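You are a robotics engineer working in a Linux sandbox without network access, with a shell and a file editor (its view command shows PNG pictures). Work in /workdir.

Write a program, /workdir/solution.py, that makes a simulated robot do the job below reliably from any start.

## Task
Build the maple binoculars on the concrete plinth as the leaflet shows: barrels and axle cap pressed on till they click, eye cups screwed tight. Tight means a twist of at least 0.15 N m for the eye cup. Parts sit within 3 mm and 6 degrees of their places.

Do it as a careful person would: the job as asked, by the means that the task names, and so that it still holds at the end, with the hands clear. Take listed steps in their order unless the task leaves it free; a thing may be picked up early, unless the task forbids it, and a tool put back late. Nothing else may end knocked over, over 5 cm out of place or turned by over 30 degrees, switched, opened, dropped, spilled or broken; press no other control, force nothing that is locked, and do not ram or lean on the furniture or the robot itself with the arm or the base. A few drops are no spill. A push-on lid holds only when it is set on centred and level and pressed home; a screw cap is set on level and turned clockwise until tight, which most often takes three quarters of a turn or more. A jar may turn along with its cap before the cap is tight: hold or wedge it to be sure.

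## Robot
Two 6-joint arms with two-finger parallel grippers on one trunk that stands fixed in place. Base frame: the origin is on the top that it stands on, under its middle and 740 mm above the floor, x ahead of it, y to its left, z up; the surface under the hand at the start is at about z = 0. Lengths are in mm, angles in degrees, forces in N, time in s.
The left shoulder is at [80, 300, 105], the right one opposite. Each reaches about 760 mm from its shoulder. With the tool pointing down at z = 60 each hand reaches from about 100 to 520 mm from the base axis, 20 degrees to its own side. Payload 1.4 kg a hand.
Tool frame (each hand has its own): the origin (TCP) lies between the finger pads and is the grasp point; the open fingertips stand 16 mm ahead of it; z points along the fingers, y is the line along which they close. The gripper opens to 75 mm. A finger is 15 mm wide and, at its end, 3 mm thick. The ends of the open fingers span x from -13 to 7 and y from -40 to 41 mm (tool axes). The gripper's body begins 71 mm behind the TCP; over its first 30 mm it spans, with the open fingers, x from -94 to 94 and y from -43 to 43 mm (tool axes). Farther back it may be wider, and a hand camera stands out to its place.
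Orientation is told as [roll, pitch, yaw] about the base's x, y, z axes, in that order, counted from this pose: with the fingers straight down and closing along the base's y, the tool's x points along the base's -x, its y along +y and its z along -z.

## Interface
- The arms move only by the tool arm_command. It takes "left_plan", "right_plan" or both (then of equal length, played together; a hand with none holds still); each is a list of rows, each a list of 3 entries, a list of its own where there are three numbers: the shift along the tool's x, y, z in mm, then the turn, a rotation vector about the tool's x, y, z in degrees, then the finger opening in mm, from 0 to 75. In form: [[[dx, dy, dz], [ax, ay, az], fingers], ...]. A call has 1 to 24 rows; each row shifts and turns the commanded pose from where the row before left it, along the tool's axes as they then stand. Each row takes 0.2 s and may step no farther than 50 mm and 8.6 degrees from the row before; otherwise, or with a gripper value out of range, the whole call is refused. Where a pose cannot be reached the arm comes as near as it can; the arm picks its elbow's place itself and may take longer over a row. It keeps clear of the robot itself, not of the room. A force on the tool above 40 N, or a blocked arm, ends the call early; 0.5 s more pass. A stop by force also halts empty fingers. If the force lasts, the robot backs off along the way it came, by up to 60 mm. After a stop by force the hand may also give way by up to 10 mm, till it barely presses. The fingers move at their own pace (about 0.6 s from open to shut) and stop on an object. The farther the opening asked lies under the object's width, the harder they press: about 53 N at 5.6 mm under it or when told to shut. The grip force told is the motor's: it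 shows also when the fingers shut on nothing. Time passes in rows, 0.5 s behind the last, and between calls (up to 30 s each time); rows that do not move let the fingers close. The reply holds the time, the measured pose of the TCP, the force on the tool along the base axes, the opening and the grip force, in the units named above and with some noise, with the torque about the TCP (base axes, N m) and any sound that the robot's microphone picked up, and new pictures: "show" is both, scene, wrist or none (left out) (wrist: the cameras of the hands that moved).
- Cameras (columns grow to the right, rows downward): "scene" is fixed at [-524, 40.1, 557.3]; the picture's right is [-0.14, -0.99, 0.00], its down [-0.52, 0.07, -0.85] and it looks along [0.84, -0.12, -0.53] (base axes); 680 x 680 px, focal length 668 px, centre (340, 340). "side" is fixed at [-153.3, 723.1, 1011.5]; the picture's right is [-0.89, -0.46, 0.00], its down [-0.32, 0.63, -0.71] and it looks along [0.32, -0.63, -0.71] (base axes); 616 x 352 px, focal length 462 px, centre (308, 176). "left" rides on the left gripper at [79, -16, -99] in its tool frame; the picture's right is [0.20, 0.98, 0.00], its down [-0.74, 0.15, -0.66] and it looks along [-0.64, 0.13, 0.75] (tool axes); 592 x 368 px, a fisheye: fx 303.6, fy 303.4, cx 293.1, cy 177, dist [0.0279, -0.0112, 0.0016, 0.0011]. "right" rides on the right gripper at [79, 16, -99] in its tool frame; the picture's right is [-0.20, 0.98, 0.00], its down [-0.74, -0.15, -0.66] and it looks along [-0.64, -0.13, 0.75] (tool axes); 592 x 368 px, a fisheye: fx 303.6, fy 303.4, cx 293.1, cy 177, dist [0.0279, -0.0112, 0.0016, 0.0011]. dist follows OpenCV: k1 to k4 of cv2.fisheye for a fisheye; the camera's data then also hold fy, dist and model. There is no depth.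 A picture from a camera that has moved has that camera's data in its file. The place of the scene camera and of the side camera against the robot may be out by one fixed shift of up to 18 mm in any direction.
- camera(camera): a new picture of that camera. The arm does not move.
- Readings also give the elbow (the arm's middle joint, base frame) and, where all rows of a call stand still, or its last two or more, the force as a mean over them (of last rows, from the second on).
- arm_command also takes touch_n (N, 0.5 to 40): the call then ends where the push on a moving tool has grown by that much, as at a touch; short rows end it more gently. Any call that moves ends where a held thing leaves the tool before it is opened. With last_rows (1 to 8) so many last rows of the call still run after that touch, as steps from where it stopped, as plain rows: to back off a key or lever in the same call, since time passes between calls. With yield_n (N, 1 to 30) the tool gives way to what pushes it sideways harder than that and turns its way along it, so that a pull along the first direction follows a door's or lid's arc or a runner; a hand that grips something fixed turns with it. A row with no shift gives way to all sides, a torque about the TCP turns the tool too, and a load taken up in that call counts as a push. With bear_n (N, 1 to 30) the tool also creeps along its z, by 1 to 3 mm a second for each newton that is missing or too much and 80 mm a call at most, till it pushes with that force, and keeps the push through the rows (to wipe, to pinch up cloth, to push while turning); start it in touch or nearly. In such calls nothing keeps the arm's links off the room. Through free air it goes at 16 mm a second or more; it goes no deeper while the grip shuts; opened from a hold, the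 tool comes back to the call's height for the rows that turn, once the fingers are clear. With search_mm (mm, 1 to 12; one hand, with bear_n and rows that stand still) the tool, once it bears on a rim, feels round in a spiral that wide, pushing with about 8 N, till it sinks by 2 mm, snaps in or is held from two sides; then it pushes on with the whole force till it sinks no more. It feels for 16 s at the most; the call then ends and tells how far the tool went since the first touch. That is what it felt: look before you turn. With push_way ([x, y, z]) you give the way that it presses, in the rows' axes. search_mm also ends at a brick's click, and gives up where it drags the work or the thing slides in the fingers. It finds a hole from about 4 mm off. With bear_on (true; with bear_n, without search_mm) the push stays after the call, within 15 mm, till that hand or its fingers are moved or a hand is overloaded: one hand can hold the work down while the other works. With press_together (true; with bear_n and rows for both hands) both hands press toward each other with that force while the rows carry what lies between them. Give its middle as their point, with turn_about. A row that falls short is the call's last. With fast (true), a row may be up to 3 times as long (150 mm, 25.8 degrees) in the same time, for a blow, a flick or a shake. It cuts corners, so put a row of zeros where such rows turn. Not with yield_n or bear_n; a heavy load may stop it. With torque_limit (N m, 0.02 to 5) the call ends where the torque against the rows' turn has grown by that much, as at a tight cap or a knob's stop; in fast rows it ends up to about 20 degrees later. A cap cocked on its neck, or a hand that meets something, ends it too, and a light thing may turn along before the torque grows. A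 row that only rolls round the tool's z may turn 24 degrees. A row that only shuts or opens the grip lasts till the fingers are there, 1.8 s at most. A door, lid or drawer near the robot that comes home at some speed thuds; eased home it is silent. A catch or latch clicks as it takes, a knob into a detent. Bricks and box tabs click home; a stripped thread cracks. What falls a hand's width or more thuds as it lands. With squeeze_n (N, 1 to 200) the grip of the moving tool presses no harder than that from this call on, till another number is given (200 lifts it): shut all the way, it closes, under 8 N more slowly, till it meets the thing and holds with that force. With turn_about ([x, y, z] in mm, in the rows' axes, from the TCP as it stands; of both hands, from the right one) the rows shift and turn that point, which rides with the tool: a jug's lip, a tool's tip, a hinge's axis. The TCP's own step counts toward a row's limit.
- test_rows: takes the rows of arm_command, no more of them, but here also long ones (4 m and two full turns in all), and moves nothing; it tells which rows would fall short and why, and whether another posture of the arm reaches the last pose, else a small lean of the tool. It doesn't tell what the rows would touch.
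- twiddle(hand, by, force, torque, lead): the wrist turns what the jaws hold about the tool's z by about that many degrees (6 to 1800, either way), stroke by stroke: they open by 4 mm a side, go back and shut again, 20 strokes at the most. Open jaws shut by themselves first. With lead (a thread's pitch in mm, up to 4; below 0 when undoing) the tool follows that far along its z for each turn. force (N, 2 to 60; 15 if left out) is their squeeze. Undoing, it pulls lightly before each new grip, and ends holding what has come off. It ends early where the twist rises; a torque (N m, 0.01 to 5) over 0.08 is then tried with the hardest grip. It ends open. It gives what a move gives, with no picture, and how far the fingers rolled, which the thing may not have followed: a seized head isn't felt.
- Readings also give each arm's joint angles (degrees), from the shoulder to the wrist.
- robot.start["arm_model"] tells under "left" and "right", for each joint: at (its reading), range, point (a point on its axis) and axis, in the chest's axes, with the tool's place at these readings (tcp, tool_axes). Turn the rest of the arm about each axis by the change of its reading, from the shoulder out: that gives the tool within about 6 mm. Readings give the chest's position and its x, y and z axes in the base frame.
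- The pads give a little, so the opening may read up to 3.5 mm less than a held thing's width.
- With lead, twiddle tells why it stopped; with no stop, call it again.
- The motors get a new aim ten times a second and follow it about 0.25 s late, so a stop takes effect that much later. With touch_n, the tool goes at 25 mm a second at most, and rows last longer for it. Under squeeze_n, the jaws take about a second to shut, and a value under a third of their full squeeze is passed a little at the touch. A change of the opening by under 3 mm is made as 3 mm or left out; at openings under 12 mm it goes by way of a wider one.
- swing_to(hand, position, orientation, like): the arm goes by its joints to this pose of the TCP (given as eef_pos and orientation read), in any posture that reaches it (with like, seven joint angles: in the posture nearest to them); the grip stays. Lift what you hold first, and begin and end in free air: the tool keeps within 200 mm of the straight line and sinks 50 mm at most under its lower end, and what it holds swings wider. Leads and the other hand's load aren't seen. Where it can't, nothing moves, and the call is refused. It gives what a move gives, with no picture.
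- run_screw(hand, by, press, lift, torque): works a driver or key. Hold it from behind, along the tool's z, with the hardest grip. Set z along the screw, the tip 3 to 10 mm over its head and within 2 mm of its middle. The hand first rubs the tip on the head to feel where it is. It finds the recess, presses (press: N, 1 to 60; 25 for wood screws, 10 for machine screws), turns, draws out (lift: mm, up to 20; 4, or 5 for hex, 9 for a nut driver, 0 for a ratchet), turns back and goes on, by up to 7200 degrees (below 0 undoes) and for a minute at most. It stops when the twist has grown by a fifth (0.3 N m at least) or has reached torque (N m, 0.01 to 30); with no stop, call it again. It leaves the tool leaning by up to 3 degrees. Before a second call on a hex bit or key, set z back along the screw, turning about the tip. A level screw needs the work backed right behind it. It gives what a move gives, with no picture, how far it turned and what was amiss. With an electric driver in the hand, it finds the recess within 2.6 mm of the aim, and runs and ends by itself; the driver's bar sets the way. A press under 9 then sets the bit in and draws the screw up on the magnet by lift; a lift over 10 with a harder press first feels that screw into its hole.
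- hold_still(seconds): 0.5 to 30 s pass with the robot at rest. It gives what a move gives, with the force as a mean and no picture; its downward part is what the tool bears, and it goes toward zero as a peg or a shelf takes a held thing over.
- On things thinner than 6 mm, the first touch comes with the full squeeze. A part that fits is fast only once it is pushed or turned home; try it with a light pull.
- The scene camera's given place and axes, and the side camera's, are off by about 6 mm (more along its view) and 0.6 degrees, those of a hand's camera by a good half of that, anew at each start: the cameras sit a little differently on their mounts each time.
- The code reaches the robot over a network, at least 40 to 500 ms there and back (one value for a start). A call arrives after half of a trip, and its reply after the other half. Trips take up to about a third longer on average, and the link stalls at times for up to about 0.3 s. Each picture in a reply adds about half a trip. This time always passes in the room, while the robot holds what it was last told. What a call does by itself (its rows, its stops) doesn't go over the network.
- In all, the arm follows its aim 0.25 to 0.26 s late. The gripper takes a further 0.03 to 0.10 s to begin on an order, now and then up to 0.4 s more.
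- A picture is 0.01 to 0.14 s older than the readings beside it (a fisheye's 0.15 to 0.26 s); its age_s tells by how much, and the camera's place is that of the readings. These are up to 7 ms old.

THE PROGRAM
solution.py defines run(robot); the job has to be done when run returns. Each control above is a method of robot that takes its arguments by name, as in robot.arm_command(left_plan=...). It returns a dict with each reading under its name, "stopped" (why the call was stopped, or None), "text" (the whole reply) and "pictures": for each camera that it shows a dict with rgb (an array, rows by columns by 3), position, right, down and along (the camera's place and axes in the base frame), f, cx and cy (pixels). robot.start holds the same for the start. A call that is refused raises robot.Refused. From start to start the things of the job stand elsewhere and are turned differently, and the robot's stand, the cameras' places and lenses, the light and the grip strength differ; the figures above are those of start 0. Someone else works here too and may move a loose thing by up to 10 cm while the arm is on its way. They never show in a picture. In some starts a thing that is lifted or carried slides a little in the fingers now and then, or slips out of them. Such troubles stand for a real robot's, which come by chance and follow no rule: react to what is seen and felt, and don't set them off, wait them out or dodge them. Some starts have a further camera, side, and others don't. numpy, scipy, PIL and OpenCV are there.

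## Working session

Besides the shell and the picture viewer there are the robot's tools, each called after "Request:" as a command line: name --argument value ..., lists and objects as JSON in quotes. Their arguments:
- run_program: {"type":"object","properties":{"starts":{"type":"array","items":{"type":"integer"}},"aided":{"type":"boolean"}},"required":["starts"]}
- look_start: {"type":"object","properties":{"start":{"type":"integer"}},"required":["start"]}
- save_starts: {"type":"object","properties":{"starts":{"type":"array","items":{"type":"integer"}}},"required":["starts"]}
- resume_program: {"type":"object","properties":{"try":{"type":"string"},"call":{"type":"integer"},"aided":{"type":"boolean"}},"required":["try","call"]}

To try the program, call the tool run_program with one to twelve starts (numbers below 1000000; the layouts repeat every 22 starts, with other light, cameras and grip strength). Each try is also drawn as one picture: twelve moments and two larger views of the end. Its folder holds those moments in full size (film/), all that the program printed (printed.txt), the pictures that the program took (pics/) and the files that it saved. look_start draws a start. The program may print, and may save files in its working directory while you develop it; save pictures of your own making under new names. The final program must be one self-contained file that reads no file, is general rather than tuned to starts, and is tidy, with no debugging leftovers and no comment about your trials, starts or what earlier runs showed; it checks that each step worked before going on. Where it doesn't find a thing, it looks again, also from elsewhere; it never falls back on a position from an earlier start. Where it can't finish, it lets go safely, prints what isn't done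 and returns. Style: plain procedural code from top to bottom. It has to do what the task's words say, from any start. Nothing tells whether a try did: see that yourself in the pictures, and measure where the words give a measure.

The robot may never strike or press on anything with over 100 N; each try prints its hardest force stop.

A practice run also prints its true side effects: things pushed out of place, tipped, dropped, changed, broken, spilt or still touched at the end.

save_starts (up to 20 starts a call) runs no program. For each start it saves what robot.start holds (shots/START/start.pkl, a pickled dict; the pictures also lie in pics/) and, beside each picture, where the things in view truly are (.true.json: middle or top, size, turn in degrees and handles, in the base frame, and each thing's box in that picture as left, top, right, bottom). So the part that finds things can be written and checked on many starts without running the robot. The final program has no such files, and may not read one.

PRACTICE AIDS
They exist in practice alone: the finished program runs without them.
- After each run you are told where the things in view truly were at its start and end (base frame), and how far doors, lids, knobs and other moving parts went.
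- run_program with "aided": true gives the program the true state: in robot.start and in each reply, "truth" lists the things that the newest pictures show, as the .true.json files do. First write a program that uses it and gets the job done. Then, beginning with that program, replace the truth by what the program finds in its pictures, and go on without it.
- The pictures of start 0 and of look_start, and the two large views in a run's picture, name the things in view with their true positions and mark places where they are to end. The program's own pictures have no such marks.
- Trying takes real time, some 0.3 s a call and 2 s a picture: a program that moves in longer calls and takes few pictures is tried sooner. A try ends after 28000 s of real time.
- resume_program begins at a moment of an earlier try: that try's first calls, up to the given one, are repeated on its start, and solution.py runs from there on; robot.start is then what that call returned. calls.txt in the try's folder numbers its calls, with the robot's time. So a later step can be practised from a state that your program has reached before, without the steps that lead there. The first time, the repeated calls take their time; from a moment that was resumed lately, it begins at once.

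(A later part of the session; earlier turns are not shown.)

```bash
cd /workdir; cat src/5_move.py src/2_arm.py
```

```text
# ---------------------------------------------------------------- keeping clear

BOARD_WIDTH, BOARD_LENGTH, BOARD_LEAN = 422, 303, 30
BOARD = shape("grey", [solid(0, BOARD_LENGTH + 4, 1, x=(0, 30), y=BOARD_WIDTH / 2)])
STAND = shape("grey", [solid(0, 60, 1, x=(40, 192), y=BOARD_WIDTH / 2), solid(60, 200, 1, x=(120, 192), y=BOARD_WIDTH / 2)])
POST = shape("grey", [solid(0, 40, 54), solid(40, 90, 44)])
POLE = shape("grey", [solid(0, 600, 30)])
ARM_BASE = shape("grey", [solid(0, 6, 5, x=(-45, 45), y=100), solid(6, 150, 50)])
KEEP_OUT = [solid(0, 60, 55, y=72), solid(60, 85, 44, y=72), solid(85, 165, 68)]  # the robot goes no nearer to an arm's base
OWN_CIRCLE = 165  # the room that an arm needs round its base, also beyond the table's edge
FIRST_WALLS = np.array([[1.0, 0, 370], [0, 1, 465], [0, -1, 465]])  # normal and distance; they hold till the table is mapped
TALLEST_PART = 78
ROOM = 14  # kept round the hand and what it carries on their way


def fixture(form, pose):
    return Record(form=form, pose=pose, holder=None, built=True)


def held_by(arm):
    return next((part for part in job.parts if part.holder is arm), None)


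def opened_balls(arm, opening):
    return arm.balls[:, :4] + np.outer(arm.balls[:, 4], [0, opening / 2, 0, 0])


def arm_balls(arm, joints, opening, laden=True):
    """Centres, radii, and the number of those that go with the hand, for an array of postures."""
    poses = chain(true_base(arm), joints)
    hand, part = opened_balls(arm, opening), held_by(arm)
    if part and laden:
        hand = np.vstack([hand, np.c_[apply(mount(arm) @ part.pose, part.form.balls[:, :3]), part.form.balls[:, 3]]])
    groups = [(6, hand)] + list(LINK_BALLS.items())
    return (np.concatenate([apply(poses[:, link], balls[:, :3]) for link, balls in groups], 1),
            np.concatenate([balls[:, 3] for _, balls in groups]), len(hand))


def clearance(arm, joints, opening, ignore=(), laden=True):
    """For each posture, the least room between the arm and all else; 40 stands for plenty."""
    centres, radii, in_hand = arm_balls(arm, joints, opening, laden)
    room = np.minimum(centres[..., 2] - radii + np.where(radii < 6, 8, 0), 40)
    to_wall = (job.walls[:, 2] - centres[..., :2] @ job.walls[:, :2].T).min(-1)
    room = np.minimum(room, np.maximum(to_wall, OWN_CIRCLE - norm(centres[..., :2] - arm.base[:2, 3], axis=-1)) - radii)
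    own = centres[:, :in_hand, None] - centres[:, None, in_hand:in_hand + len(LINK_BALLS[1]):2]
    room[:, :in_hand] = np.minimum(room[:, :in_hand], norm(own, axis=-1).min(-1) - radii[:in_hand] - 45)
    as_read = arm_balls(arm, joints - arm.error[ZERO], opening, False)
    bare = as_read[0][:, :as_read[2]] - arm.error[:3]
    allowed = np.min([distance_to(KEEP_OUT, bare - each.base[:3, 3]) for each in job.arms.values()]
                     + [distance_to(POST.layers, bare) - 8], 0)
    room[:, :as_read[2]] = np.minimum(room[:, :as_read[2]], allowed - radii[:as_read[2]])
    squares = (centres ** 2).sum(-1)
    for thing in job.parts + job.fixtures + job.leaflet + job.planned:
        if thing.holder or any(thing is other for other in ignore):
            continue
        middle = apply(thing.pose, thing.form.middle)
        near = squares - 2 * centres @ middle + middle @ middle < (thing.form.size + radii + 30) ** 2
        if thing.form is ARM_BASE and norm(thing.pose[:3, 3] - arm.base[:3, 3]) < 1:
            near[:, in_hand:] = False
        if near.any():
            distance = distance_to(thing.form.layers, apply(inv(thing.pose), centres[near]))
            radius = radii[np.nonzero(near)[1]]
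            room[near] = np.minimum(room[near], distance - radius - (0 if thing.built else np.minimum(radius / 2, 5)))
    other = other_arm(arm)
    far, far_radii, _ = arm_balls(other, other.rest[None], 75, False)
    far, far_radii, big = far[0, far_radii > 3], far_radii[far_radii > 3], radii > 3
    apart = np.sqrt(np.abs(squares[:, big, None] - 2 * centres[:, big] @ far.T + (far ** 2).sum(1))) - far_radii
    room[:, big] = np.minimum(room[:, big], apart.min(-1) - radii[big] - 40)
    return room.min(1)


def lowest(arm, joints):
    """For each posture, the height of the lowest point of the hand and what it carries."""
    centres, radii, in_hand = arm_balls(arm, joints, 75)
    return (centres[:, :in_hand, 2] - radii[:in_hand]).min(1)


def other_arm(arm):
    return next(other for other in job.arms.values() if other is not arm)


STRIDE = np.array([3.5, 3.5, 3.5, 6, 6, 7.5])  # degrees of each joint for a row


def between(start, end, pace=1.0):
    """The postures from start (left out) to end, at most pace strides apart."""
    count = int(np.abs((end - start) / STRIDE).max() / pace) + 1
    return np.linspace(start, end, count + 1)[1:]


def route(arm, start, goal, opening):
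    """Postures that lead from start to goal without touching anything, above the loose parts where the ends allow."""
    at_ends = clearance(arm, np.array([start, goal]), opening)
    floor = min(TALLEST_PART + 5, lowest(arm, np.array([start, goal])).min() - 5)

    def clear(a, b):
        for pace in (2, 0.35):
            path = between(a, b, pace)
            off_ends = [np.abs((path - end) / STRIDE).max(1) for end in (start, goal)]
            need = np.min([np.full(len(path), ROOM)] + [room - 2 + off for room, off in zip(at_ends, off_ends)], 0)
            if lowest(arm, path).min() < floor or (clearance(arm, path, opening) < need).any():
                return False
        return True

    if clear(start, goal):
        return [goal]
    leaving, arriving = [], []
    for scatter in (1, 2, 4, 7):
        share = job.random.uniform(-0.1, 1.1, (150, 1)).clip(0, 1)
        stops = start + share * (goal - start) + scatter * (
            job.random.normal(size=(150, 6)) * [3, 5, 5, 6, 5, 8] + [0, -5, 0, 0, 0, 0])
        stops = stops[(slack(arm, stops) > 4) & (lowest(arm, stops) > floor)]
        stops = stops[clearance(arm, stops, opening) > ROOM + 5] if len(stops) else stops
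        for stop in sorted(stops, key=lambda s: norm((s - start) / STRIDE) + norm((s - goal) / STRIDE))[:25]:
            from_start, to_goal = clear(start, stop), clear(stop, goal)
            if from_start and to_goal:
                return [stop, goal]
            leaving += [stop] * from_start
            arriving += [stop] * to_goal
        pairs = sorted(itertools.product(leaving, arriving), key=lambda pair: norm((pair[0] - pair[1]) / STRIDE))
        for first, second in pairs[:25]:
            if clear(first, second):
                return [first, second, goal]
    raise Trouble(f"the {arm.name} arm finds no free way")


# ---------------------------------------------------------------- moving

# A command has to lead a joint: by its friction, by more of that for each N m of load, and by its sag for each N m.
RUB, DRAG, SAG = range(3)
LEAD_MEAN = np.array([[0.6, 0.5, 0.5, 1.25, 1.15, 0.9], [0, 0.14, 0.14, 0, 0, 0], [0, -0.04, -0.04, -0.15, 0, 0]])
LEAD_SPREAD = np.array([[0.1, 0.1, 0.1, 0.2, 0.2, 0.15], [0, 0.02, 0.02, 0, 0, 0], [0, 0.02, 0.02, 0.15, 0.15, 0]])

# A joint cannot be led by less than a few tenths of a degree. A short pulse beyond KICK moves it by smaller steps.
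KICK = np.array([0.95, 1.0, 1.0, 1.7, 1.6, 1.2])
KICK_YIELD = 0.45  # degrees of movement for each degree of pulse
KICK_SCATTER = np.array([0.5, 0.5, 0.5, 0.25, 0.17, 0.17])  # as a share of the step
JOINTS = np.arange(6)
DRIFT_ROWS = 30  # after so many rows their sum may no longer be the commanded pose


def take_readings(reply):
    """Follows the joint readings, less the give of the links. Pictures set them more finely."""
    for arm in job.arms.values():
        arm.angles = list(reply[arm.name + "_joint angles"])
        angles = np.delete(arm.angles, 2) - [0, 0, 0, 0, 90, 0]
        angles[[0, 4, 5]] *= -np.sign(arm.base[1, 3])
        arm.strain = np.zeros(6) if arm.aim is None else arm.aim - angles
        arm.read = arm.read + (angles - GIVE * arm.strain) - arm.told
        arm.told, arm.width = angles - GIVE * arm.strain, reply[arm.name + "_gripper_width"]
    job.heard += str(reply.get("heard") or "")
    return reply


def anchor(arm):
    """Rows count from the commanded pose, which is unknown after a stop and drifts on long ways. This sets it anew."""
    aim = rest_aim(arm, posture(arm))
    pose = chain(arm.base, aim)[6]
    level = pose @ DOWN
    angles = [np.arctan2(level[2, 1], level[2, 2]), -np.arcsin(level[2, 0]), np.arctan2(level[1, 0], level[0, 0])]
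    try:
        reply = job.robot.swing_to(hand=arm.name, position=pose[:3, 3].tolist(),
                                   orientation=(np.array(angles) / DEG).tolist(), like=arm.angles)
    except job.robot.Refused:
        if arm.aim is None:
            arm.aim, arm.sent, arm.rows = aim, pose, DRIFT_ROWS + 1
        return
    arm.aim, arm.sent, arm.rows = aim, pose, 0
    take_readings(reply)


def command(arm, aims, opening=None, **options):
    """Plays commanded joint angles as rows, then sets a new opening. Where it ends early, arm.aim is None.

    The rows are rounded as the robot rounds them, so that their sum stays its commanded pose.
    """
    if arm.aim is None:
        anchor(arm)
    aims, rows = list(np.clip(aims, LOWEST + 0.2, HIGHEST - 0.2)), []
    for start, end in zip([arm.aim] + aims, aims):
        step = gap(arm.sent, chain(arm.base, end)[6])
        count = int(max(norm(step[:3]) / 44, norm(step[3:]) / 8)) + 1
        for pose in chain(arm.base, np.linspace(start, end, count + 1)[1:])[:, 6]:
            step = inv(arm.sent) @ pose
            rows.append([step[:3, 3].round(1).tolist(), rotvec(step).round(2).tolist(), arm.opening])
            arm.sent = arm.sent @ nudge(np.eye(4), np.ravel(rows[-1][:2]))
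    if opening is not None:
        arm.opening = float(np.clip(opening, 0, 75))
        rows.append([[0, 0, 0], [0, 0, 0], arm.opening])
    arm.rows += len(rows)
    for first in range(0, len(rows), 24):
        arm.aim = None
        reply = job.robot.arm_command(**{arm.name + "_plan": rows[first:first + 24]}, **options)
        if reply["stopped"] or any("out of reach" in key for key in reply):
            break
        arm.aim = aims[-1]
    return take_readings(reply)


def rest_aim(arm, joints):
    """The command under which the joints stand unstrained in this true posture."""
    return joints - joint_error(arm, joints - arm.error[ZERO]) + arm.lead[SAG] * loads(joints)


def friction(arm, joints):
    """How far a command has to lead each joint to keep it moving."""
    return arm.lead[RUB] + arm.lead[DRAG] * np.abs(loads(joints))


def leading(arm, path):
    """The commands that lead the joints through true postures, and the way that each joint went last."""
    before, way, aims = posture(arm), np.zeros(6), []
    for point in path:
        moving = np.abs(point - before) > 0.02
        way, before = np.where(moving, np.sign(point - before), way), np.where(moving, point, before)
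        aims.append(rest_aim(arm, before) + way * friction(arm, before))
    return aims, way


def drive(arm, path, **options):
    """Moves through true postures and eases off at the end."""
    aims, way = leading(arm, path)
    command(arm, aims + aims[-1:] * 2 + [rest_aim(arm, path[-1])], **options)
    return way


def learn_lead(arm, way, miss):
    """A Kalman update of the arm's leads, from how far the joints that went this way have fallen short."""
    load = loads(arm.read)
    rates = np.hstack([np.diag(way), np.diag(way * np.abs(load)), np.diag(np.abs(way) * load)])
    doubt = arm.lead_doubt + np.diag(LEAD_SPREAD.ravel() ** 2) / 200
    gain = doubt @ rates.T @ inv(rates @ doubt @ rates.T + 0.3 ** 2 * np.eye(6))
    arm.lead += (gain @ np.clip(miss, -0.8, 0.8)).reshape(3, 6)
    arm.lead_doubt = doubt - gain @ rates @ doubt


def free_move(arm, path):
    """A move that meets nothing, and so shows how far the joints lag."""
    if arm.rows > DRIFT_ROWS:
        anchor(arm)
    start = posture(arm)
    way = drive(arm, path)
    if arm.aim is None:
        raise Trouble(f"the {arm.name} arm was stopped on its way")
    learn_lead(arm, way * (way * (path[-1] - start) > 1), path[-1] - posture(arm))


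def travel(arm, goal):
    path, start = [], posture(arm)
    for stop in route(arm, start, goal, max(arm.width, 0 if held_by(arm) else arm.opening)):
        ease = np.linspace(0, 1, int(1.3 * len(between(start, stop))) + 2)[1:, None]
        path += list(start + (stop - start) * (1 - np.cos(np.pi * ease)) / 2)
        start = stop
    free_move(arm, path)


def glide(arm, joints, point, goal, pace):
    """Postures, pace mm apart, that take a point of the hand (a pose in the tool's axes) straight to a goal.

    Where a joint is at its limit, the hand leans instead.
    """
    base, weights, path = true_base(arm), np.array([1, 1, 1, 0.7, 0.7, 0.7]), []
    low, high = LOWEST + 1.7 + arm.error[ZERO], HIGHEST - 1.7 + arm.error[ZERO]
    start = chain(base, joints)[6] @ point
    step = gap(start, goal)
    for share in np.linspace(0, 1, int(max(norm(step[:3]), 2 * norm(step[3:])) / pace) + 2)[1:]:
        for _ in range(4):
            poses = chain(base, joints)
            now = poses[6] @ point
            miss = gap(now, nudge(start, share * step)) * weights
            rates = jacobian(poses, now[:3, 3]) * weights[:, None]
            for _ in range(2):
                change = np.linalg.solve(rates.T @ rates + 0.05 * np.eye(6), rates.T @ miss)
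                rates = rates * ~(((joints >= high) & (change > 0)) | ((joints <= low) & (change < 0)))
            joints = np.clip(joints + np.clip(change, -5, 5), low, high)
        path.append(joints)


def inch(arm, change):
    """A small step of some joints."""
    read, start, way = arm.read, posture(arm), np.sign(change)
    end = rest_aim(arm, start + change)
    if np.abs(change).max() > 0.8:
        drive(arm, [start + change * (np.abs(change) > 0.4)])
        return
    rows = (way > 0).astype(int), JOINTS
    pulse = way * (arm.kick[rows] + arm.lead[DRAG] * np.abs(loads(start))) + change / KICK_YIELD
    command(arm, [rest_aim(arm, start) + pulse, end, end])
    arm.read = np.where((way == 0) & (np.abs(arm.read - read) < 0.15), read, arm.read)
    short = np.clip(way * (start + change - posture(arm)), -0.3, 0.3)
    arm.kick[rows] = np.clip(arm.kick[rows] + 0.4 * short / KICK_YIELD, KICK - 0.6, KICK + 0.6)


JOINT_SETS = grid(*[(0, 1)] * 6)[1:]


def amend(arm, now, goal, weights):
    """Inches a pose that goes with the hand towards its goal, by the set of joints that promises most."""
    if arm.rows > DRIFT_ROWS:
        anchor(arm)
    miss = weights @ gap(now, goal)
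    rates = weights @ jacobian(chain(true_base(arm), posture(arm)), now[:3, 3])
    used = rates * JOINT_SETS[:, None]
    changes = np.linalg.solve(used.transpose(0, 2, 1) @ used + 0.1 * np.eye(6), (miss @ used)[..., None])[..., 0]
    scatter = (0.06 * JOINT_SETS + KICK_SCATTER * np.minimum(np.abs(changes), 0.6)) * norm(rates, axis=0)
    beyond = slack(arm, posture(arm) + changes) < min(1.7, slack(arm, posture(arm)) - 0.01)
    caution = 0.7 if norm(miss) < 2.5 else 0.2
    inch(arm, changes[np.argmin(norm(miss - changes @ rates.T, axis=1) ** 2 + caution * norm(scatter, axis=1) ** 2 + 100 * beyond)])


def settle(arm, point, goal, weights, tries=10):
    """Inches a point of the hand (a pose in the tool's axes) to its goal. Gives the weighted miss that is left."""
    for attempt in range(tries + 1):
        now = tool_pose(arm) @ point
        miss = norm(weights @ gap(now, goal))
        if miss < 1 + 0.025 * attempt ** 2 or attempt == tries:
            return miss
        amend(arm, now, goal, weights)


def relax(arm):
    command(arm, [rest_aim(arm, posture(arm))] * 2)


def set_fingers(arm, opening):
    command(arm, [rest_aim(arm, posture(arm))], opening)


def look(arm, searching=False):
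    """Takes a picture with the hand's camera. It corrects the known parts' poses and, when searching, the list of parts."""
    view = new_view(job.robot.camera(camera=arm.name)["pictures"][arm.name], arm.name)
    arm.read = view.read
    if searching:
        read_view(view)
    else:
        absorb(view)
    return view


# ---------------------------------------------------------------- the arms

JOINT_AXES = (2, 1, 1, 1, 0, 2)
LINKS = [shift(), shift(20, 0, 105.1), shift(0, 0, 264), shift(-60, 0, 245.05), shift(0, 0, 74), shift()]
TOOL = shift(44, 0, 166.3)
DOWN = turn(1, 180)
LOWEST = np.array([-148, -88, 26, -88, -88, -118])  # a straighter elbow than this cannot be steered
HIGHEST = np.array([148, 118, 175, 88, 88, 118])

STIFFNESS = np.array([1.4, 1.4, 1.4, 0.175, 0.175, 0.175])  # N m for each degree that a joint trails its command
GIVE = np.array([0.35, 0.05, 0.04, 0.07, 0.11, 0.1])  # and how far the link then trails its reading

# What lies between an arm's readings and its true pose: where its base stands, the joints' zeros,
# their sag under load, a rest that is new in each picture, and how the camera sits on its mount.
ERRORS = 30
BASE, ZERO, FLEX, JITTER, MOUNT = (slice(i, i + 6) for i in range(0, ERRORS, 6))
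ERROR_MEAN = np.r_[np.zeros(12), 0, 0.05, 0, 0.57, 1.0, 0, np.zeros(12)]
ERROR_SPREAD = np.array([6, 6, 6, 0.5, 0.5, 0.01,
                         1, 1, 1.5, 2.5, 2.5, 2.5,
                         0.01, 0.06, 0.1, 0.3, 0.5, 0.01,
                         0.06, 0.04, 0.05, 0.1, 0.1, 0.1,
                         2, 2, 2, 0.35, 0.35, 0.35])


def chain(base, joints):
    """The poses of the six links and of the tool, for one posture or an array of them."""
    poses = []
    for j, (link, axis) in enumerate(zip(LINKS, JOINT_AXES)):
        base = base @ link @ turn(axis, joints[..., j])
        poses.append(base)
    return np.stack(poses + [base @ TOOL], -3)


def solve(base, tool):
    """The joint angles for a tool pose, or for an array of them; NaN where the arm is too short."""
    wrist = inv(base) @ tool @ inv(TOOL)
    x, y, z = (wrist[..., i, 3] for i in range(3))
    swivel = np.arctan2(y, x) / DEG
    hand = turn(2, -swivel) @ wrist
    pitch = np.arctan2(hand[..., 0, 2], hand[..., 2, 2]) % (2 * np.pi)
    out = np.hypot(x, y) - 20 - 74 * np.sin(pitch)
    up = z - 105.1 - 74 * np.cos(pitch)
    upper, fore = 264, np.hypot(60, 245.05)
    cosine = (out ** 2 + up ** 2 - upper ** 2 - fore ** 2) / (2 * upper * fore)
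    bend = np.arccos(np.where(np.abs(cosine) <= 1, cosine, np.nan))
    shoulder = np.arctan2(out, up) - np.arctan2(fore * np.sin(bend), upper + fore * cosine)
    elbow = bend + np.arctan2(60, 245.05)
    return np.stack([swivel * DEG, shoulder, elbow, pitch - shoulder - elbow,
                     np.arcsin(-np.clip(hand[..., 1, 2], -1, 1)),
                     np.arctan2(hand[..., 1, 0], hand[..., 1, 1])], -1) / DEG


def joint_axes(poses):
    return np.stack([poses[..., j, :3, axis] for j, axis in enumerate(JOINT_AXES)], -2)


def jacobian(poses, point):
    """How a point on the hand shifts and turns for a degree of each joint."""
    axes = joint_axes(poses)
    return np.vstack([np.cross(axes, point - poses[:6, :3, 3]).T * DEG, axes.T])


def loads(joints):
    """The torque of the arm's weight on each joint, in N m."""
    poses = chain(np.eye(4), joints)
    at = poses[..., :6, :3, 3]
    hand = (poses[..., 5, :, :] @ [8, 0, 70, 1])[..., None, :3]
    centres = np.concatenate([(at[..., :4, :] + at[..., 1:5, :]) / 2, at[..., 4:5, :], hand], -2)
    weights = 9.81 * np.array([0, 1.2, 1.0, 0.4, 0.4, 0.6])[:, None]
    carried = np.triu(np.ones((6, 6)))
    moments = carried @ (centres * weights) - at * (carried @ weights)
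    return (np.cross(moments, -UP) * joint_axes(poses)).sum(-1) / 1000


def true_base(arm):
    return nudge(arm.base, arm.error[BASE])


def joint_error(arm, read):
    return arm.error[ZERO] + arm.error[FLEX] * loads(read) + arm.error[JITTER]


def posture(arm):
    """The joint angles as they truly stand."""
    return arm.read + joint_error(arm, arm.read)


def tool_pose(arm, joints=None):
    return chain(true_base(arm), posture(arm) if joints is None else joints)[..., 6, :, :]


def mount(arm):
    return nudge(arm.mount, arm.error[MOUNT])


def slack(arm, joints):
    """How far the postures are from the nearest joint limit."""
    read = joints - arm.error[ZERO]
    return np.nan_to_num(np.minimum(read - LOWEST, HIGHEST - read).min(-1), nan=-99)


def pointing(yaw, tilt):
    """The tool with level closing line, its fingers leaning by tilt towards the heading yaw."""
    return turn(2, yaw) @ turn(1, -np.asarray(tilt)) @ DOWN


# ---------------------------------------------------------------- the shape of the hand

# Cuts through a finger: z, x of its back, and its inner and outer face counted from the half opening.
FINGER = np.array([(16, -5.5, 0, 2.7), (-10.8, -29, 1.2, 7.6), (-33, -48, 2.1, 16.7), (-58, -80, 3, 27)])
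FINGER_FRONT = 7
PINCH = shift(0.7, 0, 10)  # the point between the pads that is put on a part's axis


def convex(corners):
    return Record(corners=corners, faces=np.unique(ConvexHull(corners).equations.round(4), axis=0))


def finger_piece(cuts, side):
    return convex(np.vstack([grid([back, FINGER_FRONT], [side * inner, side * outer], [z])
                             for z, back, inner, outer in cuts]))


FINGER_PIECES = [(side, finger_piece(cuts, side)) for side in (-1, 1) for cuts in (FINGER[:2], FINGER[1:])]
HAND_PIECES = FINGER_PIECES + [(0, convex(grid([-10, 14], [-66, 66], [-100, -58])))]


def balls_along(start, end, radius, side=0, spacing=None):
    """Rows of x, y, z, radius, and the share of the half opening by which they move along y."""
    count = int(np.ceil(norm(np.subtract(end, start)) / (spacing or radius))) + 1
    return np.c_[np.linspace(start, end, count), np.tile([radius, side], (count, 1))]


def finger_balls(side):
    rows = []
    for z in (14.6, 11, 6, 0, -7, -15, -25, -36, -48, -58):
        back, inner, outer = (np.interp(-z, -FINGER[:, 0], FINGER[:, i]) for i in (1, 2, 3))
        radius, y = (outer - inner) / 2, side * (outer + inner) / 2
        rows.append(balls_along((back + radius, y, z), (FINGER_FRONT - radius, y, z), radius, side, 2 * radius + 1.5))
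    return np.vstack(rows)


def hand_balls(camera):
    body = [balls_along((-72, y, -80), (-8, y, -80), 24, side=y / 41, spacing=32) for y in (-22, -7, 7, 22)]
    return np.vstack([finger_balls(-1), finger_balls(1)] + body + [
        balls_along((-44, 0, -120), (-44, 0, -166), 42), balls_along(camera, camera, 22),
        balls_along((0, camera[1], -130), (60, camera[1], -112), 14, spacing=20)])


LINK_BALLS = {1: balls_along((0, 0, 70), (0, 0, 230), 40),
              2: np.vstack([balls_along((0, 0, 0), (-55, 0, 25), 60), balls_along((-60, 0, 65), (-60, 0, 245), 40)]),
              3: np.vstack([balls_along((0, 0, 37), (0, 0, 74), 40), balls_along((-35, 0, 74), (-60, 0, 74), 38)])}
```

```bash
cd /workdir; cat src/6_survey.py src/9_run.py
```

```text
# ---------------------------------------------------------------- the table

CELL = 8
CELL_AXES = np.arange(-300, 1100, CELL), np.arange(-1000, 900, CELL)
CELLS = grid(*CELL_AXES, [0])
MAP_SHAPE = tuple(len(axis) for axis in CELL_AXES)


def cell_colours(view, z=0):
    """The colour that each cell of the table shows at the height z (-1 if it is not in view), and its pixel."""
    pixels = project(view, apply(inv(view.pose), CELLS + z * UP))
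    open_to = within(view, pixels, 2) & (sample(view.hand, pixels) == 0)
    return np.where(open_to, sample(view.colours, pixels).astype(int), -1), pixels


def bare_cells(view):
    colours, pixels = cell_colours(view)
    plain = cv2.erode((view.colours == COLOUR_INDEX["table"]).astype(np.uint8), np.ones((3, 3)))
    return (colours >= 0) & (sample(plain, pixels) > 0) & (norm(CELLS - view.pose[:3, 3], axis=1) < 4 * view.pose[2, 3])


def map_table(views):
    """Outlines the table top. Its sides that face away from the robot count as walls."""
    bare = np.any([bare_cells(view) for view in views], 0).reshape(MAP_SHAPE).astype(np.uint8)
    _, labels, sizes, _ = cv2.connectedComponentsWithStats(cv2.morphologyEx(bare, cv2.MORPH_OPEN, np.ones((4, 4))))
    cells = CELLS[((labels > 0) & (sizes[labels, 4] > 0.1 * sizes[1:, 4].max())).ravel(), :2]
    sides = ConvexHull(cells).equations
    job.inland = -(CELLS[:, :2] @ sides[:, :2].T + sides[:, 2]).max(1)
    job.walls = sides[sides[:, 0] > -0.3] * [1, 1, -1] - [0, 0, 5]


def board_pose(x, y, yaw):
    return shift(x, y) @ turn(2, yaw) @ turn(1, BOARD_LEAN)


def find_leaflet(views):
    """Places the leaflet's board where the pictures show white on it and bare table round its foot."""
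    def evidence(z):
        white, bare = np.zeros((2, len(CELLS)), np.float32)
        for view in views:
            colours, pixels = cell_colours(view, z)
            bright = np.log(sample(view.tone[..., 1], pixels)) > view.light + 0.25
            white += (colours > 0) & (colours <= COLOUR_INDEX["concrete"]) & bright
            bare += colours == COLOUR_INDEX["table"]
        return (np.minimum(white, 3) / 3 - 3 * np.minimum(bare, 2) / 2).reshape(MAP_SHAPE), np.minimum(bare, 1).reshape(MAP_SHAPE)

    across = np.linspace(-0.48, 0.48, 13) * BOARD_WIDTH
    probes = [(evidence(z)[0], grid([z * np.tan(BOARD_LEAN * DEG) + 4], across)) for z in (10, 60, 120, 190, 250)]
    around = np.vstack([grid([-8, -24], across), grid([10, 40], np.array([-1, 1]) * (BOARD_WIDTH / 2 + 12))])
    probes.append((evidence(0)[1], around))
    best = (-np.inf, None)
    for yaw in np.arange(-80, 80, 1.5):
        score = np.zeros(MAP_SHAPE, np.float32)
        for image, points in probes:
            for step in np.round(points @ turn(2, yaw)[:2, :2].T / CELL).astype(int):
                score += np.roll(image, -step, (0, 1))
        score = np.where(job.inland > 0, score.ravel(), -np.inf)
        if score.max() > best[0]:
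            best = (score.max(), (*CELLS[score.argmax(), :2], yaw))
    x, y, yaw = best[1]
    job.leaflet = [fixture(BOARD, board_pose(x, y, yaw)), fixture(STAND, shift(x, y) @ turn(2, yaw))]


def free_room(ignore=None):
    """How far each cell of the table top lies from its edge and from all that stands on it."""
    room, top = job.inland.copy(), job.inland > 0
    for thing in job.parts + job.fixtures + job.leaflet:
        if not thing.holder and thing is not ignore:
            for z in (5, 25):
                room[top] = np.minimum(room[top], distance_to(thing.form.layers, apply(inv(thing.pose), CELLS[top] + z * UP)))
    return room


def label_sign(views):
    """How plainly the pictures show the red label on the plinth's -y side (above 0) or on its +y side."""
    plinth, total = named("plinth")[0], 0
    for view, side in itertools.product(views, (-1, 1)):
        place_camera(view)
        pose, redness = seen_pose(view, plinth), []
        for along in (np.arange(-18, 19, 4), np.r_[-70:-39:6, 40:71:6]):
            points = grid(along, [side * 45.4], (13, 16, 19))
            pixels = project(view, apply(pose, points[in_sight(view, plinth, pose, points)]))
            if len(pixels) > 12:
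                tone = sample(view.tone, pixels)
                redness.append(np.percentile(np.log(tone[:, 0] / tone[:, 1]), 60))
        eye = inv(pose)[:3, 3]
        if len(redness) == 2 and side * unit(eye)[1] > 0.3:
            total -= side * np.clip((redness[0] - redness[1] - 0.1) / 0.1, -1, 2) * min(1, 300 / norm(eye))
    return total


# ---------------------------------------------------------------- looking round

def outlook(arm, azimuth, radius, z, tilt, aside=0, roll=0):
    """Postures with the hand at a place round the arm's base. Angles count towards the robot's middle."""
    inward = -np.sign(arm.base[1, 3])
    hand = turn(1, -np.asarray(tilt)) @ DOWN @ turn(0, inward * np.asarray(aside)) @ turn(2, inward * np.asarray(roll))
    hand[..., 0, 3], hand[..., 2, 3] = radius, z
    return solve(np.eye(4), turn(2, inward * np.asarray(azimuth)) @ hand)


def park(arm):
    """Draws the arm back over its own base."""
    rests = outlook(arm, np.array([0, 20, -20, -40]), 150, 165, 5)
    arm.rest = rests[np.argmax(np.minimum(clearance(arm, rests, 75), 20))]
    if np.abs(arm.rest - posture(arm)).max() > 3:
        travel(arm, arm.rest)


def draw_back(arm):
    """The first move, when nothing is known of the room: straight back towards the base."""
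    arm.rest = np.r_[posture(arm)[0], outlook(arm, 0, 150, 165, 5)[1:]]
    free_move(arm, between(posture(arm), arm.rest))


def look_round(arm):
    """Pictures from close to the arm's base, turned every way so that its errors show. A wall may stand on its outer side."""
    views = []
    for place in ((40, 190, 190, 20, 10, 15), (80, 200, 200, 25, -10, 10), (35, 215, 230, 35, 15, 40),
                  (20, 165, 170, 10, -15, -30), (-5, 210, 220, 30, 0, -20), (0, 170, 170, 10, 15, 55)):
        goal = outlook(arm, *place)
        if slack(arm, goal) > 2 and clearance(arm, goal[None], 75)[0] > 5:
            travel(arm, goal)
            views.append(look(arm, searching=True))
    park(arm)
    return views


def study(views):
    """Makes a new map of the parts from these pictures. Gives the length of the edges that agree with it."""
    for part in list(job.parts):
        forget(part)
    for view in views + views:
        read_view(view)
    return sum(fit.length for view in views for fit in view.seen.values())


def calibrate(arm, views):
    """Learns an arm's errors on a map of its own. The first picture sways the outcome, so several are tried."""
    outcomes = []
    for first in range(3):
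        arm.error = ERROR_MEAN.copy()
        set_doubt(arm.slot, ERROR_SPREAD)
        outcomes.append((study(views[first:] + views[:first]), arm.error, job.doubt[arm.slot, arm.slot].copy()))
    for part in list(job.parts):
        forget(part)
    _, arm.error, doubt = max(outcomes, key=lambda outcome: outcome[0])
    job.doubt[arm.slot, arm.slot] = 3 * doubt


def survey():
    """Learns each arm's errors, then makes one map from all the pictures."""
    views = []
    for arm in job.arms.values():
        draw_back(arm)
    for arm in job.arms.values():
        own = look_round(arm)
        calibrate(arm, own)
        views += own
    study(views)
    fixed = [new_view(picture, name) for name, picture in job.robot.start["pictures"].items() if name not in job.arms]
    map_table(views + fixed)
    find_leaflet(views)
    job.surveyed = True
    search(views + fixed)
    if "plinth" in lacking():
        raise Trouble("the plinth is not to be found")
    face_label(views)


def face_label(views):
    """Turns the plinth's axes so that the label is on its -y side, with more pictures if need be."""
    plinth = named("plinth")[0]
    for x, y in ((0, 90), (0, -90), (60, 60), (-60, -60), (60, -60), (-60, 60)):
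        if abs(label_sign(views)) > 1.5:
            break
        views = views + look_over(np.exp(-norm(CELLS - apply(plinth.pose, np.array([x, y, 0])), axis=1) / 15))
    if abs(label_sign(views)) < 0.5:
        raise Trouble("the plinth's label is not to be seen")
    plinth.pose = plinth.pose @ turn(2, 0 if label_sign(views) > 0 else 180)


def best_outlooks(weights, views):
    """Arms and free postures, away from these views, from which a picture shows most of the weighted cells well."""
    chosen = job.random.choice(len(CELLS), 200, p=weights / weights.sum())
    found = []
    for arm in job.arms.values():
        places = grid(np.arange(-75, 110, 15), np.arange(130, 660, 55), (125, 170, 230), (-15, 5, 25, 45), (0,), (-45, 0, 45))
        goals = outlook(arm, *places.T)
        goals = goals[slack(arm, goals) > 4]
        tools = tool_pose(arm, goals)
        gain = well_seen(arm.view, apply(inv(tools @ mount(arm)), CELLS[chosen])).sum(1)
        gain *= tools[:, 1, 3] * np.sign(arm.base[1, 3]) > -60
        for view in views:
            gain *= 1 - 0.7 * np.exp(-(norm((tools @ mount(arm) - view.pose)[:, :3, 3], axis=1) / 60) ** 2)
        gain /= 1 + np.abs((goals - posture(arm)) / STRIDE).max(1) / 60 + 0.5 * (arm is not job.working)
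        order = np.argsort(-gain)[:400]
        order = order[(clearance(arm, goals[order], 75) > 25) & (lowest(arm, goals[order]) > TALLEST_PART + 15)][:4]
        found += [(gain[i], arm, goals[i]) for i in order]
    return [entry[1:] for entry in sorted(found, key=lambda entry: -entry[0])]


def look_over(weights, views=()):
    """Takes a new picture of the weighted cells. Gives a list of that view, or an empty one if no arm gets there."""
    for arm, goal in best_outlooks(weights, views):
        try:
            take_over(arm)
            arm.opening = 75.0
            travel(arm, goal)
        except Trouble:
            continue
        return [look(arm, searching=True)]
    return []


def well_seen(view, seen):
    """How good a picture gives of points in the camera's axes, from 0 to 1."""
    pixels = project(view, seen)
    open_to = within(view, pixels, 25) & (sample(cv2.dilate(view.hand, np.ones((31, 31))), pixels) == 0)
    return open_to * np.clip((400 - norm(seen, axis=-1)) / 150, 0, 1)


def hints(view):
    """How strongly each cell is suggested by a patch of about the size and colour of a lacking part."""
    strength = np.zeros(len(CELLS))
    for patch in patches(view, lacking())[0]:
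        spot = on_level(view, patch.pixel, 8)
        size = np.sqrt(patch.area / np.pi) * norm(spot - view.pose[:3, 3]) / view.focal[0]
        if any(SHAPES[name].colour == patch.colour and 0.35 < size / SHAPES[name].size < 1.3 for name in lacking()):
            strength += np.exp(-(norm(CELLS - spot, axis=1) / 25) ** 2)
    return strength


def search(views, near=None, tries=25):
    """Looks where the pictures hint at a part or have not shown bare table, till no part is lacking."""
    interest = np.ones(len(CELLS)) if near is None else 0.01 + np.exp(-(norm(CELLS[:, :2] - near[:2], axis=1) / 120) ** 2)
    interest *= np.min([norm(CELLS - arm.base[:3, 3], axis=1) for arm in job.arms.values()], 0) < 760
    hinted = [(view, hints(view)) for view in views if lacking()]
    for view in views:
        interest *= np.where(bare_cells(view), 0.05 if view.arm else 0.3, 1)
    for _ in range(tries):
        if not lacking():
            return
        weights = (interest + 30 * sum(strength for _, strength in hinted)) * (free_room() > 15)
        sought = lacking()
        for view in look_over(weights, [old for old, _ in hinted]):
            left = np.where(bare_cells(view), 0.03, 1 - 0.7 * well_seen(view, apply(inv(view.pose), CELLS)))
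            interest *= left
            hinted = [(old, strength * left * (lacking() == sought or hints(old) > 0.01)) for old, strength in hinted]
            hinted.append((view, 0.3 * left * hints(view)))


def take_over(arm):
    """Gets the other arm out of the way of this one."""
    if job.working is not arm:
        park(other_arm(arm))
    job.working = arm


# ---------------------------------------------------------------- the job

MOST_PARTS = 20


def begin(robot):
    start = robot.start
    vars(job).clear()
    vars(job).update(robot=robot, arms={}, parts=[], leaflet=[], planned=[], dropped=set(), table_colour={}, working=None,
                     walls=FIRST_WALLS, surveyed=False, steps=[], tried=[],
                     last_grip=np.eye(4), last_place=None, missed=[],
                     heard="", mishaps=(Trouble, robot.Refused, ValueError, IndexError, TypeError),
                     doubt=np.zeros((2 * ERRORS + 6 * MOST_PARTS,) * 2), random=np.random.default_rng(0))
    job.fixtures = [fixture(POST, shift()), fixture(POLE, shift(z=55) @ turn(1, -19))]
    for i, (name, y) in enumerate((("right", -300), ("left", 300))):
        model = start["arm_model"][name]
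        left, _, right = np.linalg.svd(np.array(model["tool_axes"]).T)
        tool = shift(*model["tcp"]) @ shift(z=105.1)
        tool[:3, :3] = left @ right
        camera = inv(tool) @ picture_pose(start["pictures"][name])
        arm = Record(name=name, base=shift(60, y), mount=camera, balls=hand_balls(camera[:3, 3]),
                     slot=slice(ERRORS * i, ERRORS * (i + 1)), error=ERROR_MEAN.copy(), lead=LEAD_MEAN.copy(),
                     lead_doubt=np.diag(LEAD_SPREAD.ravel() ** 2), kick=np.array([KICK, KICK]),
                     aim=None, rows=0, read=np.zeros(6), told=np.zeros(6), opening=75.0)
        set_doubt(arm.slot, ERROR_SPREAD)
        job.arms[name] = arm
        job.fixtures.append(fixture(ARM_BASE, arm.base))
    take_readings(start)
    for arm in job.arms.values():
        arm.view = new_view(start["pictures"][arm.name], arm.name)


def loose(step):
    return [part for part in named(step.name) if not part.built]


def over_seat(step, point):
    return point is not None and norm(point[:2] - seat(step)[0][:2, 3]) < 20


def prepare(step):
    """Stands a step's part up or moves it, before the work is tall. Tells whether there is no more to do for now."""
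    parts = [part for part in loose(step) if all(part is not other.meant for other in job.steps[:step.number])]
    grip = cheapest(grip_for(step, part, part.pose) for part in parts)
    step.meant = grip and grip.part
    return bool(grip) or not parts or not move_nearer(step, parts[-1])


def carry_out(step):
    """Does the next thing towards a step. Tells whether the step is done."""
    if not step.part:
        parts = [part for part in loose(step) if over_seat(step, part.pose[:3, 3])] or loose(step)
        if not parts:
            job.missed = []
            raise Trouble(f"the {step.name} is not to be found")
        grip = cheapest(grip_for(step, part, part.pose) for part in parts)
        if not grip:
            if not any(move_nearer(step, part) for part in parts):
                raise Trouble(f"the {step.name} cannot be got at")
            return False
        move = grip.cost > 10 and best_move(step, grip.part)
        if move and move.onward_cost < grip.cost - 3:
            pick(move)
            put_down(move.arm)
            return False
        pick(grip)
        put_on(grip.arm, step)
    if step.name in THREAD:
        screw_tight(step)
    step.done = True
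    return True


def free_hand():
    """Takes the working hand clear and puts down what it holds."""
    arm = job.working
    if arm:
        leave(arm)
        if held_by(arm):
            check_hold(arm)
            set_aside(arm)


def find_lost():
    """Looks for a part that has got away. One that seems to have dropped on to its guides must not be on the table, too."""
    step = next(step for step in job.steps if not step.part)
    job.planned = []
    if step.name in lacking() and over_seat(step, job.last_place):
        part = add_part(step.name, resting(step))
        reset_doubt(part, SETTLING)
        if find_on_guides(job.working, step, part) > 0.45:
            job.planned = [fixture(part.form, part.pose)]
        forget(part)
    search([], job.last_place)
    seeming, job.planned = job.planned, []
    if seeming and step.name in lacking():
        part = add_part(step.name, seeming[0].pose)
        reset_doubt(part, SETTLING)
        if step.name not in PRESSED:
            count_as_built(step, part)
    job.missed = lacking()


def persist(action, step):
    """Repeats an action till it is done, and sets things straight after each trouble."""
    troubles, upset = 0, False
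    for _ in range(30):
        try:
            if upset:
                free_hand()
            upset = False
            if lacking() and lacking() != job.missed:
                find_lost()
            if action(step):
                return
        except job.mishaps as trouble:
            print(f"Trying again: {trouble}.")
            job.tried.append(job.last_grip)
            troubles, upset = troubles + 1, True
            if troubles == 12:
                break
    raise Trouble("too many tries have failed")


def finish():
    """Puts down what is held, takes the hands clear, and tells how far the job has got."""
    for _ in range(3):
        try:
            free_hand()
            for arm in job.arms.values():
                park(arm)
            break
        except job.mishaps as trouble:
            print(f"The hands are not clear yet: {trouble}.")
    undone = [step.name for step in job.steps if not step.done] if job.steps else ["all steps"]
    print("Not done: " + ", ".join(undone) + "." if undone else "The binoculars are built.")


def run(robot):
    begin(robot)
    try:
        survey()
        job.steps = leaflet_steps(named("plinth")[0])
        for step in job.steps:
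            persist(prepare, step)
        for step in job.steps:
            persist(carry_out, step)
    except job.mishaps as trouble:
        print(f"Stopping: {trouble}.")
    finish()
```

```bash
cd /workdir; cat src/7_hand.py
```

```text
# ---------------------------------------------------------------- ways to hold a part

ALL_ROUND = np.arange(0, 360, 15)
TILTS = (-42, -36, -30, -24, -12, 0, 10, 17, 25, 35, 40, 44, 49, 55, 60)


def site(width, tips, x=0, yaws=ALL_ROUND, cost=0):
    """A place to grip an upright part: its width there, the fingertips' height, and the ways the hand may face."""
    return Record(width=width, tips=tips, x=x, yaws=yaws, cost=cost)


SITES = {
    "lens hood": [site(56, 13)],
    "lens": [site(41, 6.5)],
    "barrel": [site(15.8, 55)],
    "bridge": [site(42, 2.5, yaws=(0, 180)), site(6.6, 35, cost=4)],
    "prism housing": [site(48, 10, yaws=(0, 180)), site(6.6, 38, x=20, cost=4)],
    "yoke": [site(30.2, 2.5, x=x, yaws=(0, 180), cost=abs(x) / 8) for x in (0, -14, 14, -29, 29)],
    "focus ring": [site(26.4, 2.5)],
    "dioptre ring": [site(26.4, 2.5)],
    "axle cap": [site(16.2, 3)],
    "long eyepiece": [site(24.2, 8)],
    "short eyepiece": [site(24.2, 3)],
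    "eye cup": [site(31, 8)],
}
LYING_SITES = {  # the other parts are taken by their middle
    "barrel": (0, 0, 16), "bridge": (0, 0, 42), "prism housing": (20, 0, 50), "eye cup": (0, 0, 5)}


def lies(pose):
    return slant(pose) > 45


def on_head(pose):
    return slant(pose) > 150


def spins(form, spacing=360):
    """The turns about its own axis that leave a part looking alike."""
    return turn(2, np.arange(0, 360, form.period or spacing))


def at_rest(form, pose):
    """How a part that is let go in this pose comes to rest on the table."""
    ups = np.vstack([(rest @ spins(form, 5))[:, 2, :3] for rest in [np.eye(4)] + form.fallen]) @ pose[:3, :3].T
    up = ups[ups[:, 2].argmax()]
    return touch_down(form, nudge(pose, np.r_[0, 0, 0, unit(np.cross(up, UP)) * np.arccos(min(up[2], 1)) / DEG]))


def room_to(arm, form, tools, opening):
    """The least room between the hand and a shape, for tool poses in the shape's axes."""
    return (distance_to(form.layers, apply(tools, opened_balls(arm, opening)[:, :3])) - arm.balls[:, 3]).min(1)


def site_tools(place, yaws, tilts):
    """Tool poses, in the part's axes, with the lowest corner of the fingertips at the site's height."""
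    tools = shift(place.x) @ pointing(yaws, tilts) @ inv(PINCH)
    tools[..., 2, 3] += place.tips + 6 * np.cos(tilts * DEG) + 6.3 * np.abs(np.sin(tilts * DEG))
    return tools


def grips(arm, part, pose):
    """The ways to grip a part that rests at this pose, in groups of one width: tool poses in the part's axes."""
    if lies(pose):
        turns = ((0,), ALL_ROUND) if on_head(pose) else ((-30, -15, 0, 15, 30), (0, 180))
        rolls, yaws, tilts = grid(*turns, np.arange(-40, 63, 6)).T
        point = np.array(LYING_SITES.get(part.name, part.form.middle))
        level = inv(pose @ shift(*point)) @ shift(*apply(pose, point)) @ turn(2, heading(pose[:, 2]))
        width = -2 * side_distance(next(layer for layer in part.form.layers if layer.z1 > point[2]), point)
        tools = shift(*point) @ turn(2, rolls) @ level @ pointing(yaws, tilts) @ inv(PINCH)
        cost = np.where(room_to(arm, part.form, tools, wide(width)) > 2, (rolls / 20) ** 2, np.inf)
        return [Record(arm=arm, tools=tools, width=width, tilts=tilts, cost=cost)]
    groups = []
    for place in SITES[part.name]:
        yaws, tilts = grid(place.yaws, TILTS).T
        groups.append(Record(arm=arm, tools=site_tools(place, yaws, tilts), width=place.width, tilts=tilts,
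                             cost=place.cost + ((tilts - 10) / 20) ** 2))
    return groups


def wide(width):
    return min(width + 18, 75)


def away(tools):
    """The direction in which the hand comes and goes."""
    return unit(UP - tools[..., :3, 2])


def hand_cost(arm, tools, opening, rise=0, ignore=()):
    """How awkward it is for the hand to stand at these poses, to leave them, and to come down on them by rise.

    At the top of the rise it may lean by a few degrees.
    """
    poses = np.stack([tools] * 4)
    poses[1:, :, 2, 3] += np.array([3, 3, 3 + rise])[:, None]
    poses[2, :, :3, 3] += 20 * away(tools)
    joints = solve(true_base(arm), poses)
    margins, room = slack(arm, joints), np.zeros(len(tools))
    margin = (margins + np.array([0, 0, 4, 4])[:, None]).min(0)
    for stage in joints[1:4 if rise else 3]:
        fine = np.flatnonzero((margin > 2) & (room >= 0))
        if len(fine):
            clear = clearance(arm, stage[fine], opening, ignore, laden=False)
            room[fine] = np.where(clear < 3, -1, np.maximum(room[fine], 20 / np.maximum(clear, 3)))
    return np.where((margin > 2) & (room >= 0), room + 25 / np.maximum(margin, 2), np.inf)


def wariness(tools):
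    """The extra cost of tool poses that are like those that have been tried before."""
    return sum(8 * np.exp(-norm((tools - tool)[:, :3] * [2, 2, 2, 0.03], axis=(1, 2))) for tool in job.tried)


def holds(part, pose, ignore=()):
    """The grips by which the arms can take a part from this pose, each with its cost."""
    found = []
    for group in [group for arm in job.arms.values() for group in grips(arm, part, pose)]:
        arm, tools = group.arm, pose @ group.tools
        cost = group.cost + hand_cost(arm, tools, wide(group.width), ignore=[part, *ignore]) + wariness(tools)
        order = [i for i in np.argsort(cost) if np.isfinite(cost[i])]
        if not part.form.period and not lies(pose):
            order = list({group.tilts[i]: i for i in order[::-1]}.values())
        if order:
            found.append(Record(arm=arm, tools=group.tools[order], tilts=group.tilts[order], cost=cost[order], width=group.width))
    return found


def cheapest(options):
    return min((option for option in options if option), key=lambda option: option.cost, default=None)


def best_grip(part, ways, goals, rise=0, ignore=()):
    """Of these ways to take a part, the easiest that also takes it to one of the goals; or None."""
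    options = []
    for way in ways:
        tools = (goals[:, None] @ way.tools).reshape(-1, 4, 4)
        cost = hand_cost(way.arm, tools, way.width + 10, rise, [part, *ignore]).reshape(len(goals), -1) + way.cost
        cost += np.array([(slant(goal) / 15) ** 2 * (not lies(goal)) for goal in goals])[:, None]
        goal, tool = np.unravel_index(cost.argmin(), cost.shape)
        if np.isfinite(cost.min()):
            options.append(Record(part=part, arm=way.arm, tool=way.tools[tool], width=way.width, goal=goals[goal],
                                  cost=cost.min() + (way.arm is not job.working)))
    return cheapest(options)


# ---------------------------------------------------------------- taking and leaving

def in_hand(part):
    """A held part's pose in the tool's axes."""
    return mount(part.holder) @ part.pose


def lead_point(arm):
    """The point of the hand that matters: the held part's origin, or the pinch of the fingers."""
    return in_hand(held_by(arm)) if held_by(arm) else PINCH


def straight(arm, goal, pace=4):
    """The postures that take the hand's lead point straight to a pose."""
    return glide(arm, posture(arm), lead_point(arm), goal, pace)


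def way_off(arm, joints, ignore=()):
    """Postures that lead from these joints into free air, or as far as there is room."""
    tool = tool_pose(arm, joints)
    direction = UP if held_by(arm) else away(tool)
    path = glide(arm, joints, lead_point(arm), shift(*120 * direction) @ tool @ lead_point(arm), 10.1)
    room = clearance(arm, np.vstack([joints, path]), arm.opening, ignore, laden=False)
    free = (clearance(arm, path, arm.opening) > ROOM + 6) & (lowest(arm, path) > TALLEST_PART + 10)
    cramped = room[2:] < min(room[:2].min() - 1, 8)
    return path[:np.argmax(np.r_[free[:-1] | cramped, True]) + 1]


def way_to(arm, goal, ignore=()):
    """Postures that take the hand's lead point from free air to just short of a pose."""
    joints = solve(true_base(arm), goal @ inv(lead_point(arm)))
    if slack(arm, joints) < -8:
        raise Trouble(f"the {arm.name} arm does not reach")
    return way_off(arm, glide(arm, joints, lead_point(arm), goal, 10)[-1], ignore)[::-1]


def leave(arm):
    """Takes the hand from where it has worked into free air."""
    free_move(arm, way_off(arm, posture(arm)))


def sight(arm, part, within_mm=12, close=False):
    """Looks at a part, which has to be where it is thought to be. From close by, its edges have to show."""
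    before = part.pose
    job.last_place = before[:3, 3]
    view = look(arm, searching=True)
    if not known(part) or part.number not in view.seen and (
            close or colour_share(view, part, seen_pose(view, part), "table") > 0.15):
        forget(part)
        raise Trouble(f"the {part.name} is not where it was")
    if norm(gap(before, part.pose)[:3]) > within_mm:
        raise Trouble(f"the {part.name} has moved")


def weighing(axes, tolerances):
    """Weights for a miss, from tolerances along and about these axes."""
    return block_diag(axes[:3, :3].T, axes[:3, :3].T) / np.array(tolerances, float)[:, None]


def surround(grip):
    """Brings the open fingers round a part."""
    arm, part = grip.arm, grip.part
    tool = part.pose @ grip.tool
    drive(arm, straight(arm, shift(z=1.5) @ tool @ PINCH))
    leeway = np.interp((tool @ PINCH)[2, 3], [11, 15], [1, 1.8])  # in height, which is less close to the table
    if settle(arm, PINCH, tool @ PINCH, weighing(turn(2, heading(tool[:, 1])), [1.5, 1.2, leeway, 1.5, 1.2, 2])) > 4:
        raise Trouble(f"the hand does not get round the {part.name}")


def pick(grip):
    """Grips a part, measures how it sits in the hand, and lifts it."""
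    arm, part = grip.arm, grip.part
    job.last_grip, part.taken_from = part.pose @ grip.tool, part.pose
    take_over(arm)
    arm.opening = wide(grip.width)
    travel(arm, way_to(arm, part.pose @ grip.tool @ PINCH, [part])[0])
    sight(arm, part)
    free_move(arm, way_to(arm, part.pose @ grip.tool @ PINCH, [part]))
    sight(arm, part, close=True)
    surround(grip)
    set_fingers(arm, 0)
    if not grip.width - 5 < arm.width < grip.width + 2:
        add_doubt(part, [5, 5, 0, 0, 0, 10])
        set_fingers(arm, wide(grip.width))
        raise Trouble(f"the grip on the {part.name} has failed")
    arm.opening = max(grip.width - 10, 0)
    tool = tool_pose(arm)
    part.pose = shift(*tool[:2, 1] * (tool[:3, 1] @ (tool - part.pose @ grip.tool)[:3, 3])) @ part.pose
    add_doubt(part, [1, 1, 0.1, 0.7, 0.7, 3])
    view = look(arm)
    by_state = seen_by_state(view, part)
    doubt = by_state @ job.doubt @ by_state.T
    part.pose, part.holder, part.width, part.planned = seen_pose(view, part), arm, arm.width, grip.goal @ grip.tool
    set_doubt(part.slot, np.zeros(6))
    job.doubt[part.slot, part.slot] = doubt
    leave(arm)


def feel_hold(arm):
    """Makes sure that the part is still in the hand."""
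    part = held_by(arm)
    if arm.width < part.width - 3:
        lose(part, world_pose(part)[:3, 3])
        raise Trouble(f"the {part.name} has slipped out")


def check_hold(arm):
    feel_hold(arm)
    look(arm)


def let_go(arm, pose, spreads):
    """Opens the hand. The part is expected to come to rest at this pose."""
    feel_hold(arm)
    part = held_by(arm)
    part.pose, part.holder = pose, None
    reset_doubt(part, spreads)
    set_fingers(arm, part.width + 12)


def put_down(arm):
    """Sets the held part on the table as planned. A part that leans a little rights itself."""
    part = held_by(arm)

    def lowered():
        return touch_down(part.form, part.planned @ in_hand(part))

    travel(arm, way_to(arm, lowered())[0])
    check_hold(arm)
    free_move(arm, way_to(arm, lowered()))
    check_hold(arm)
    for _ in range(3):
        height = apply(world_pose(part), part.form.skin)[:, 2].min()
        if height > 0.7:
            drive(arm, straight(arm, shift(z=-height - 2) @ world_pose(part)))
    rest = at_rest(part.form, world_pose(part))
    scatter = 3 + abs(slant(world_pose(part)) - slant(rest)) / 3
    let_go(arm, rest, [scatter, scatter, 0.15, 0.15, 0.15, scatter])
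    leave(arm)
    sight(arm, part, 30)
```

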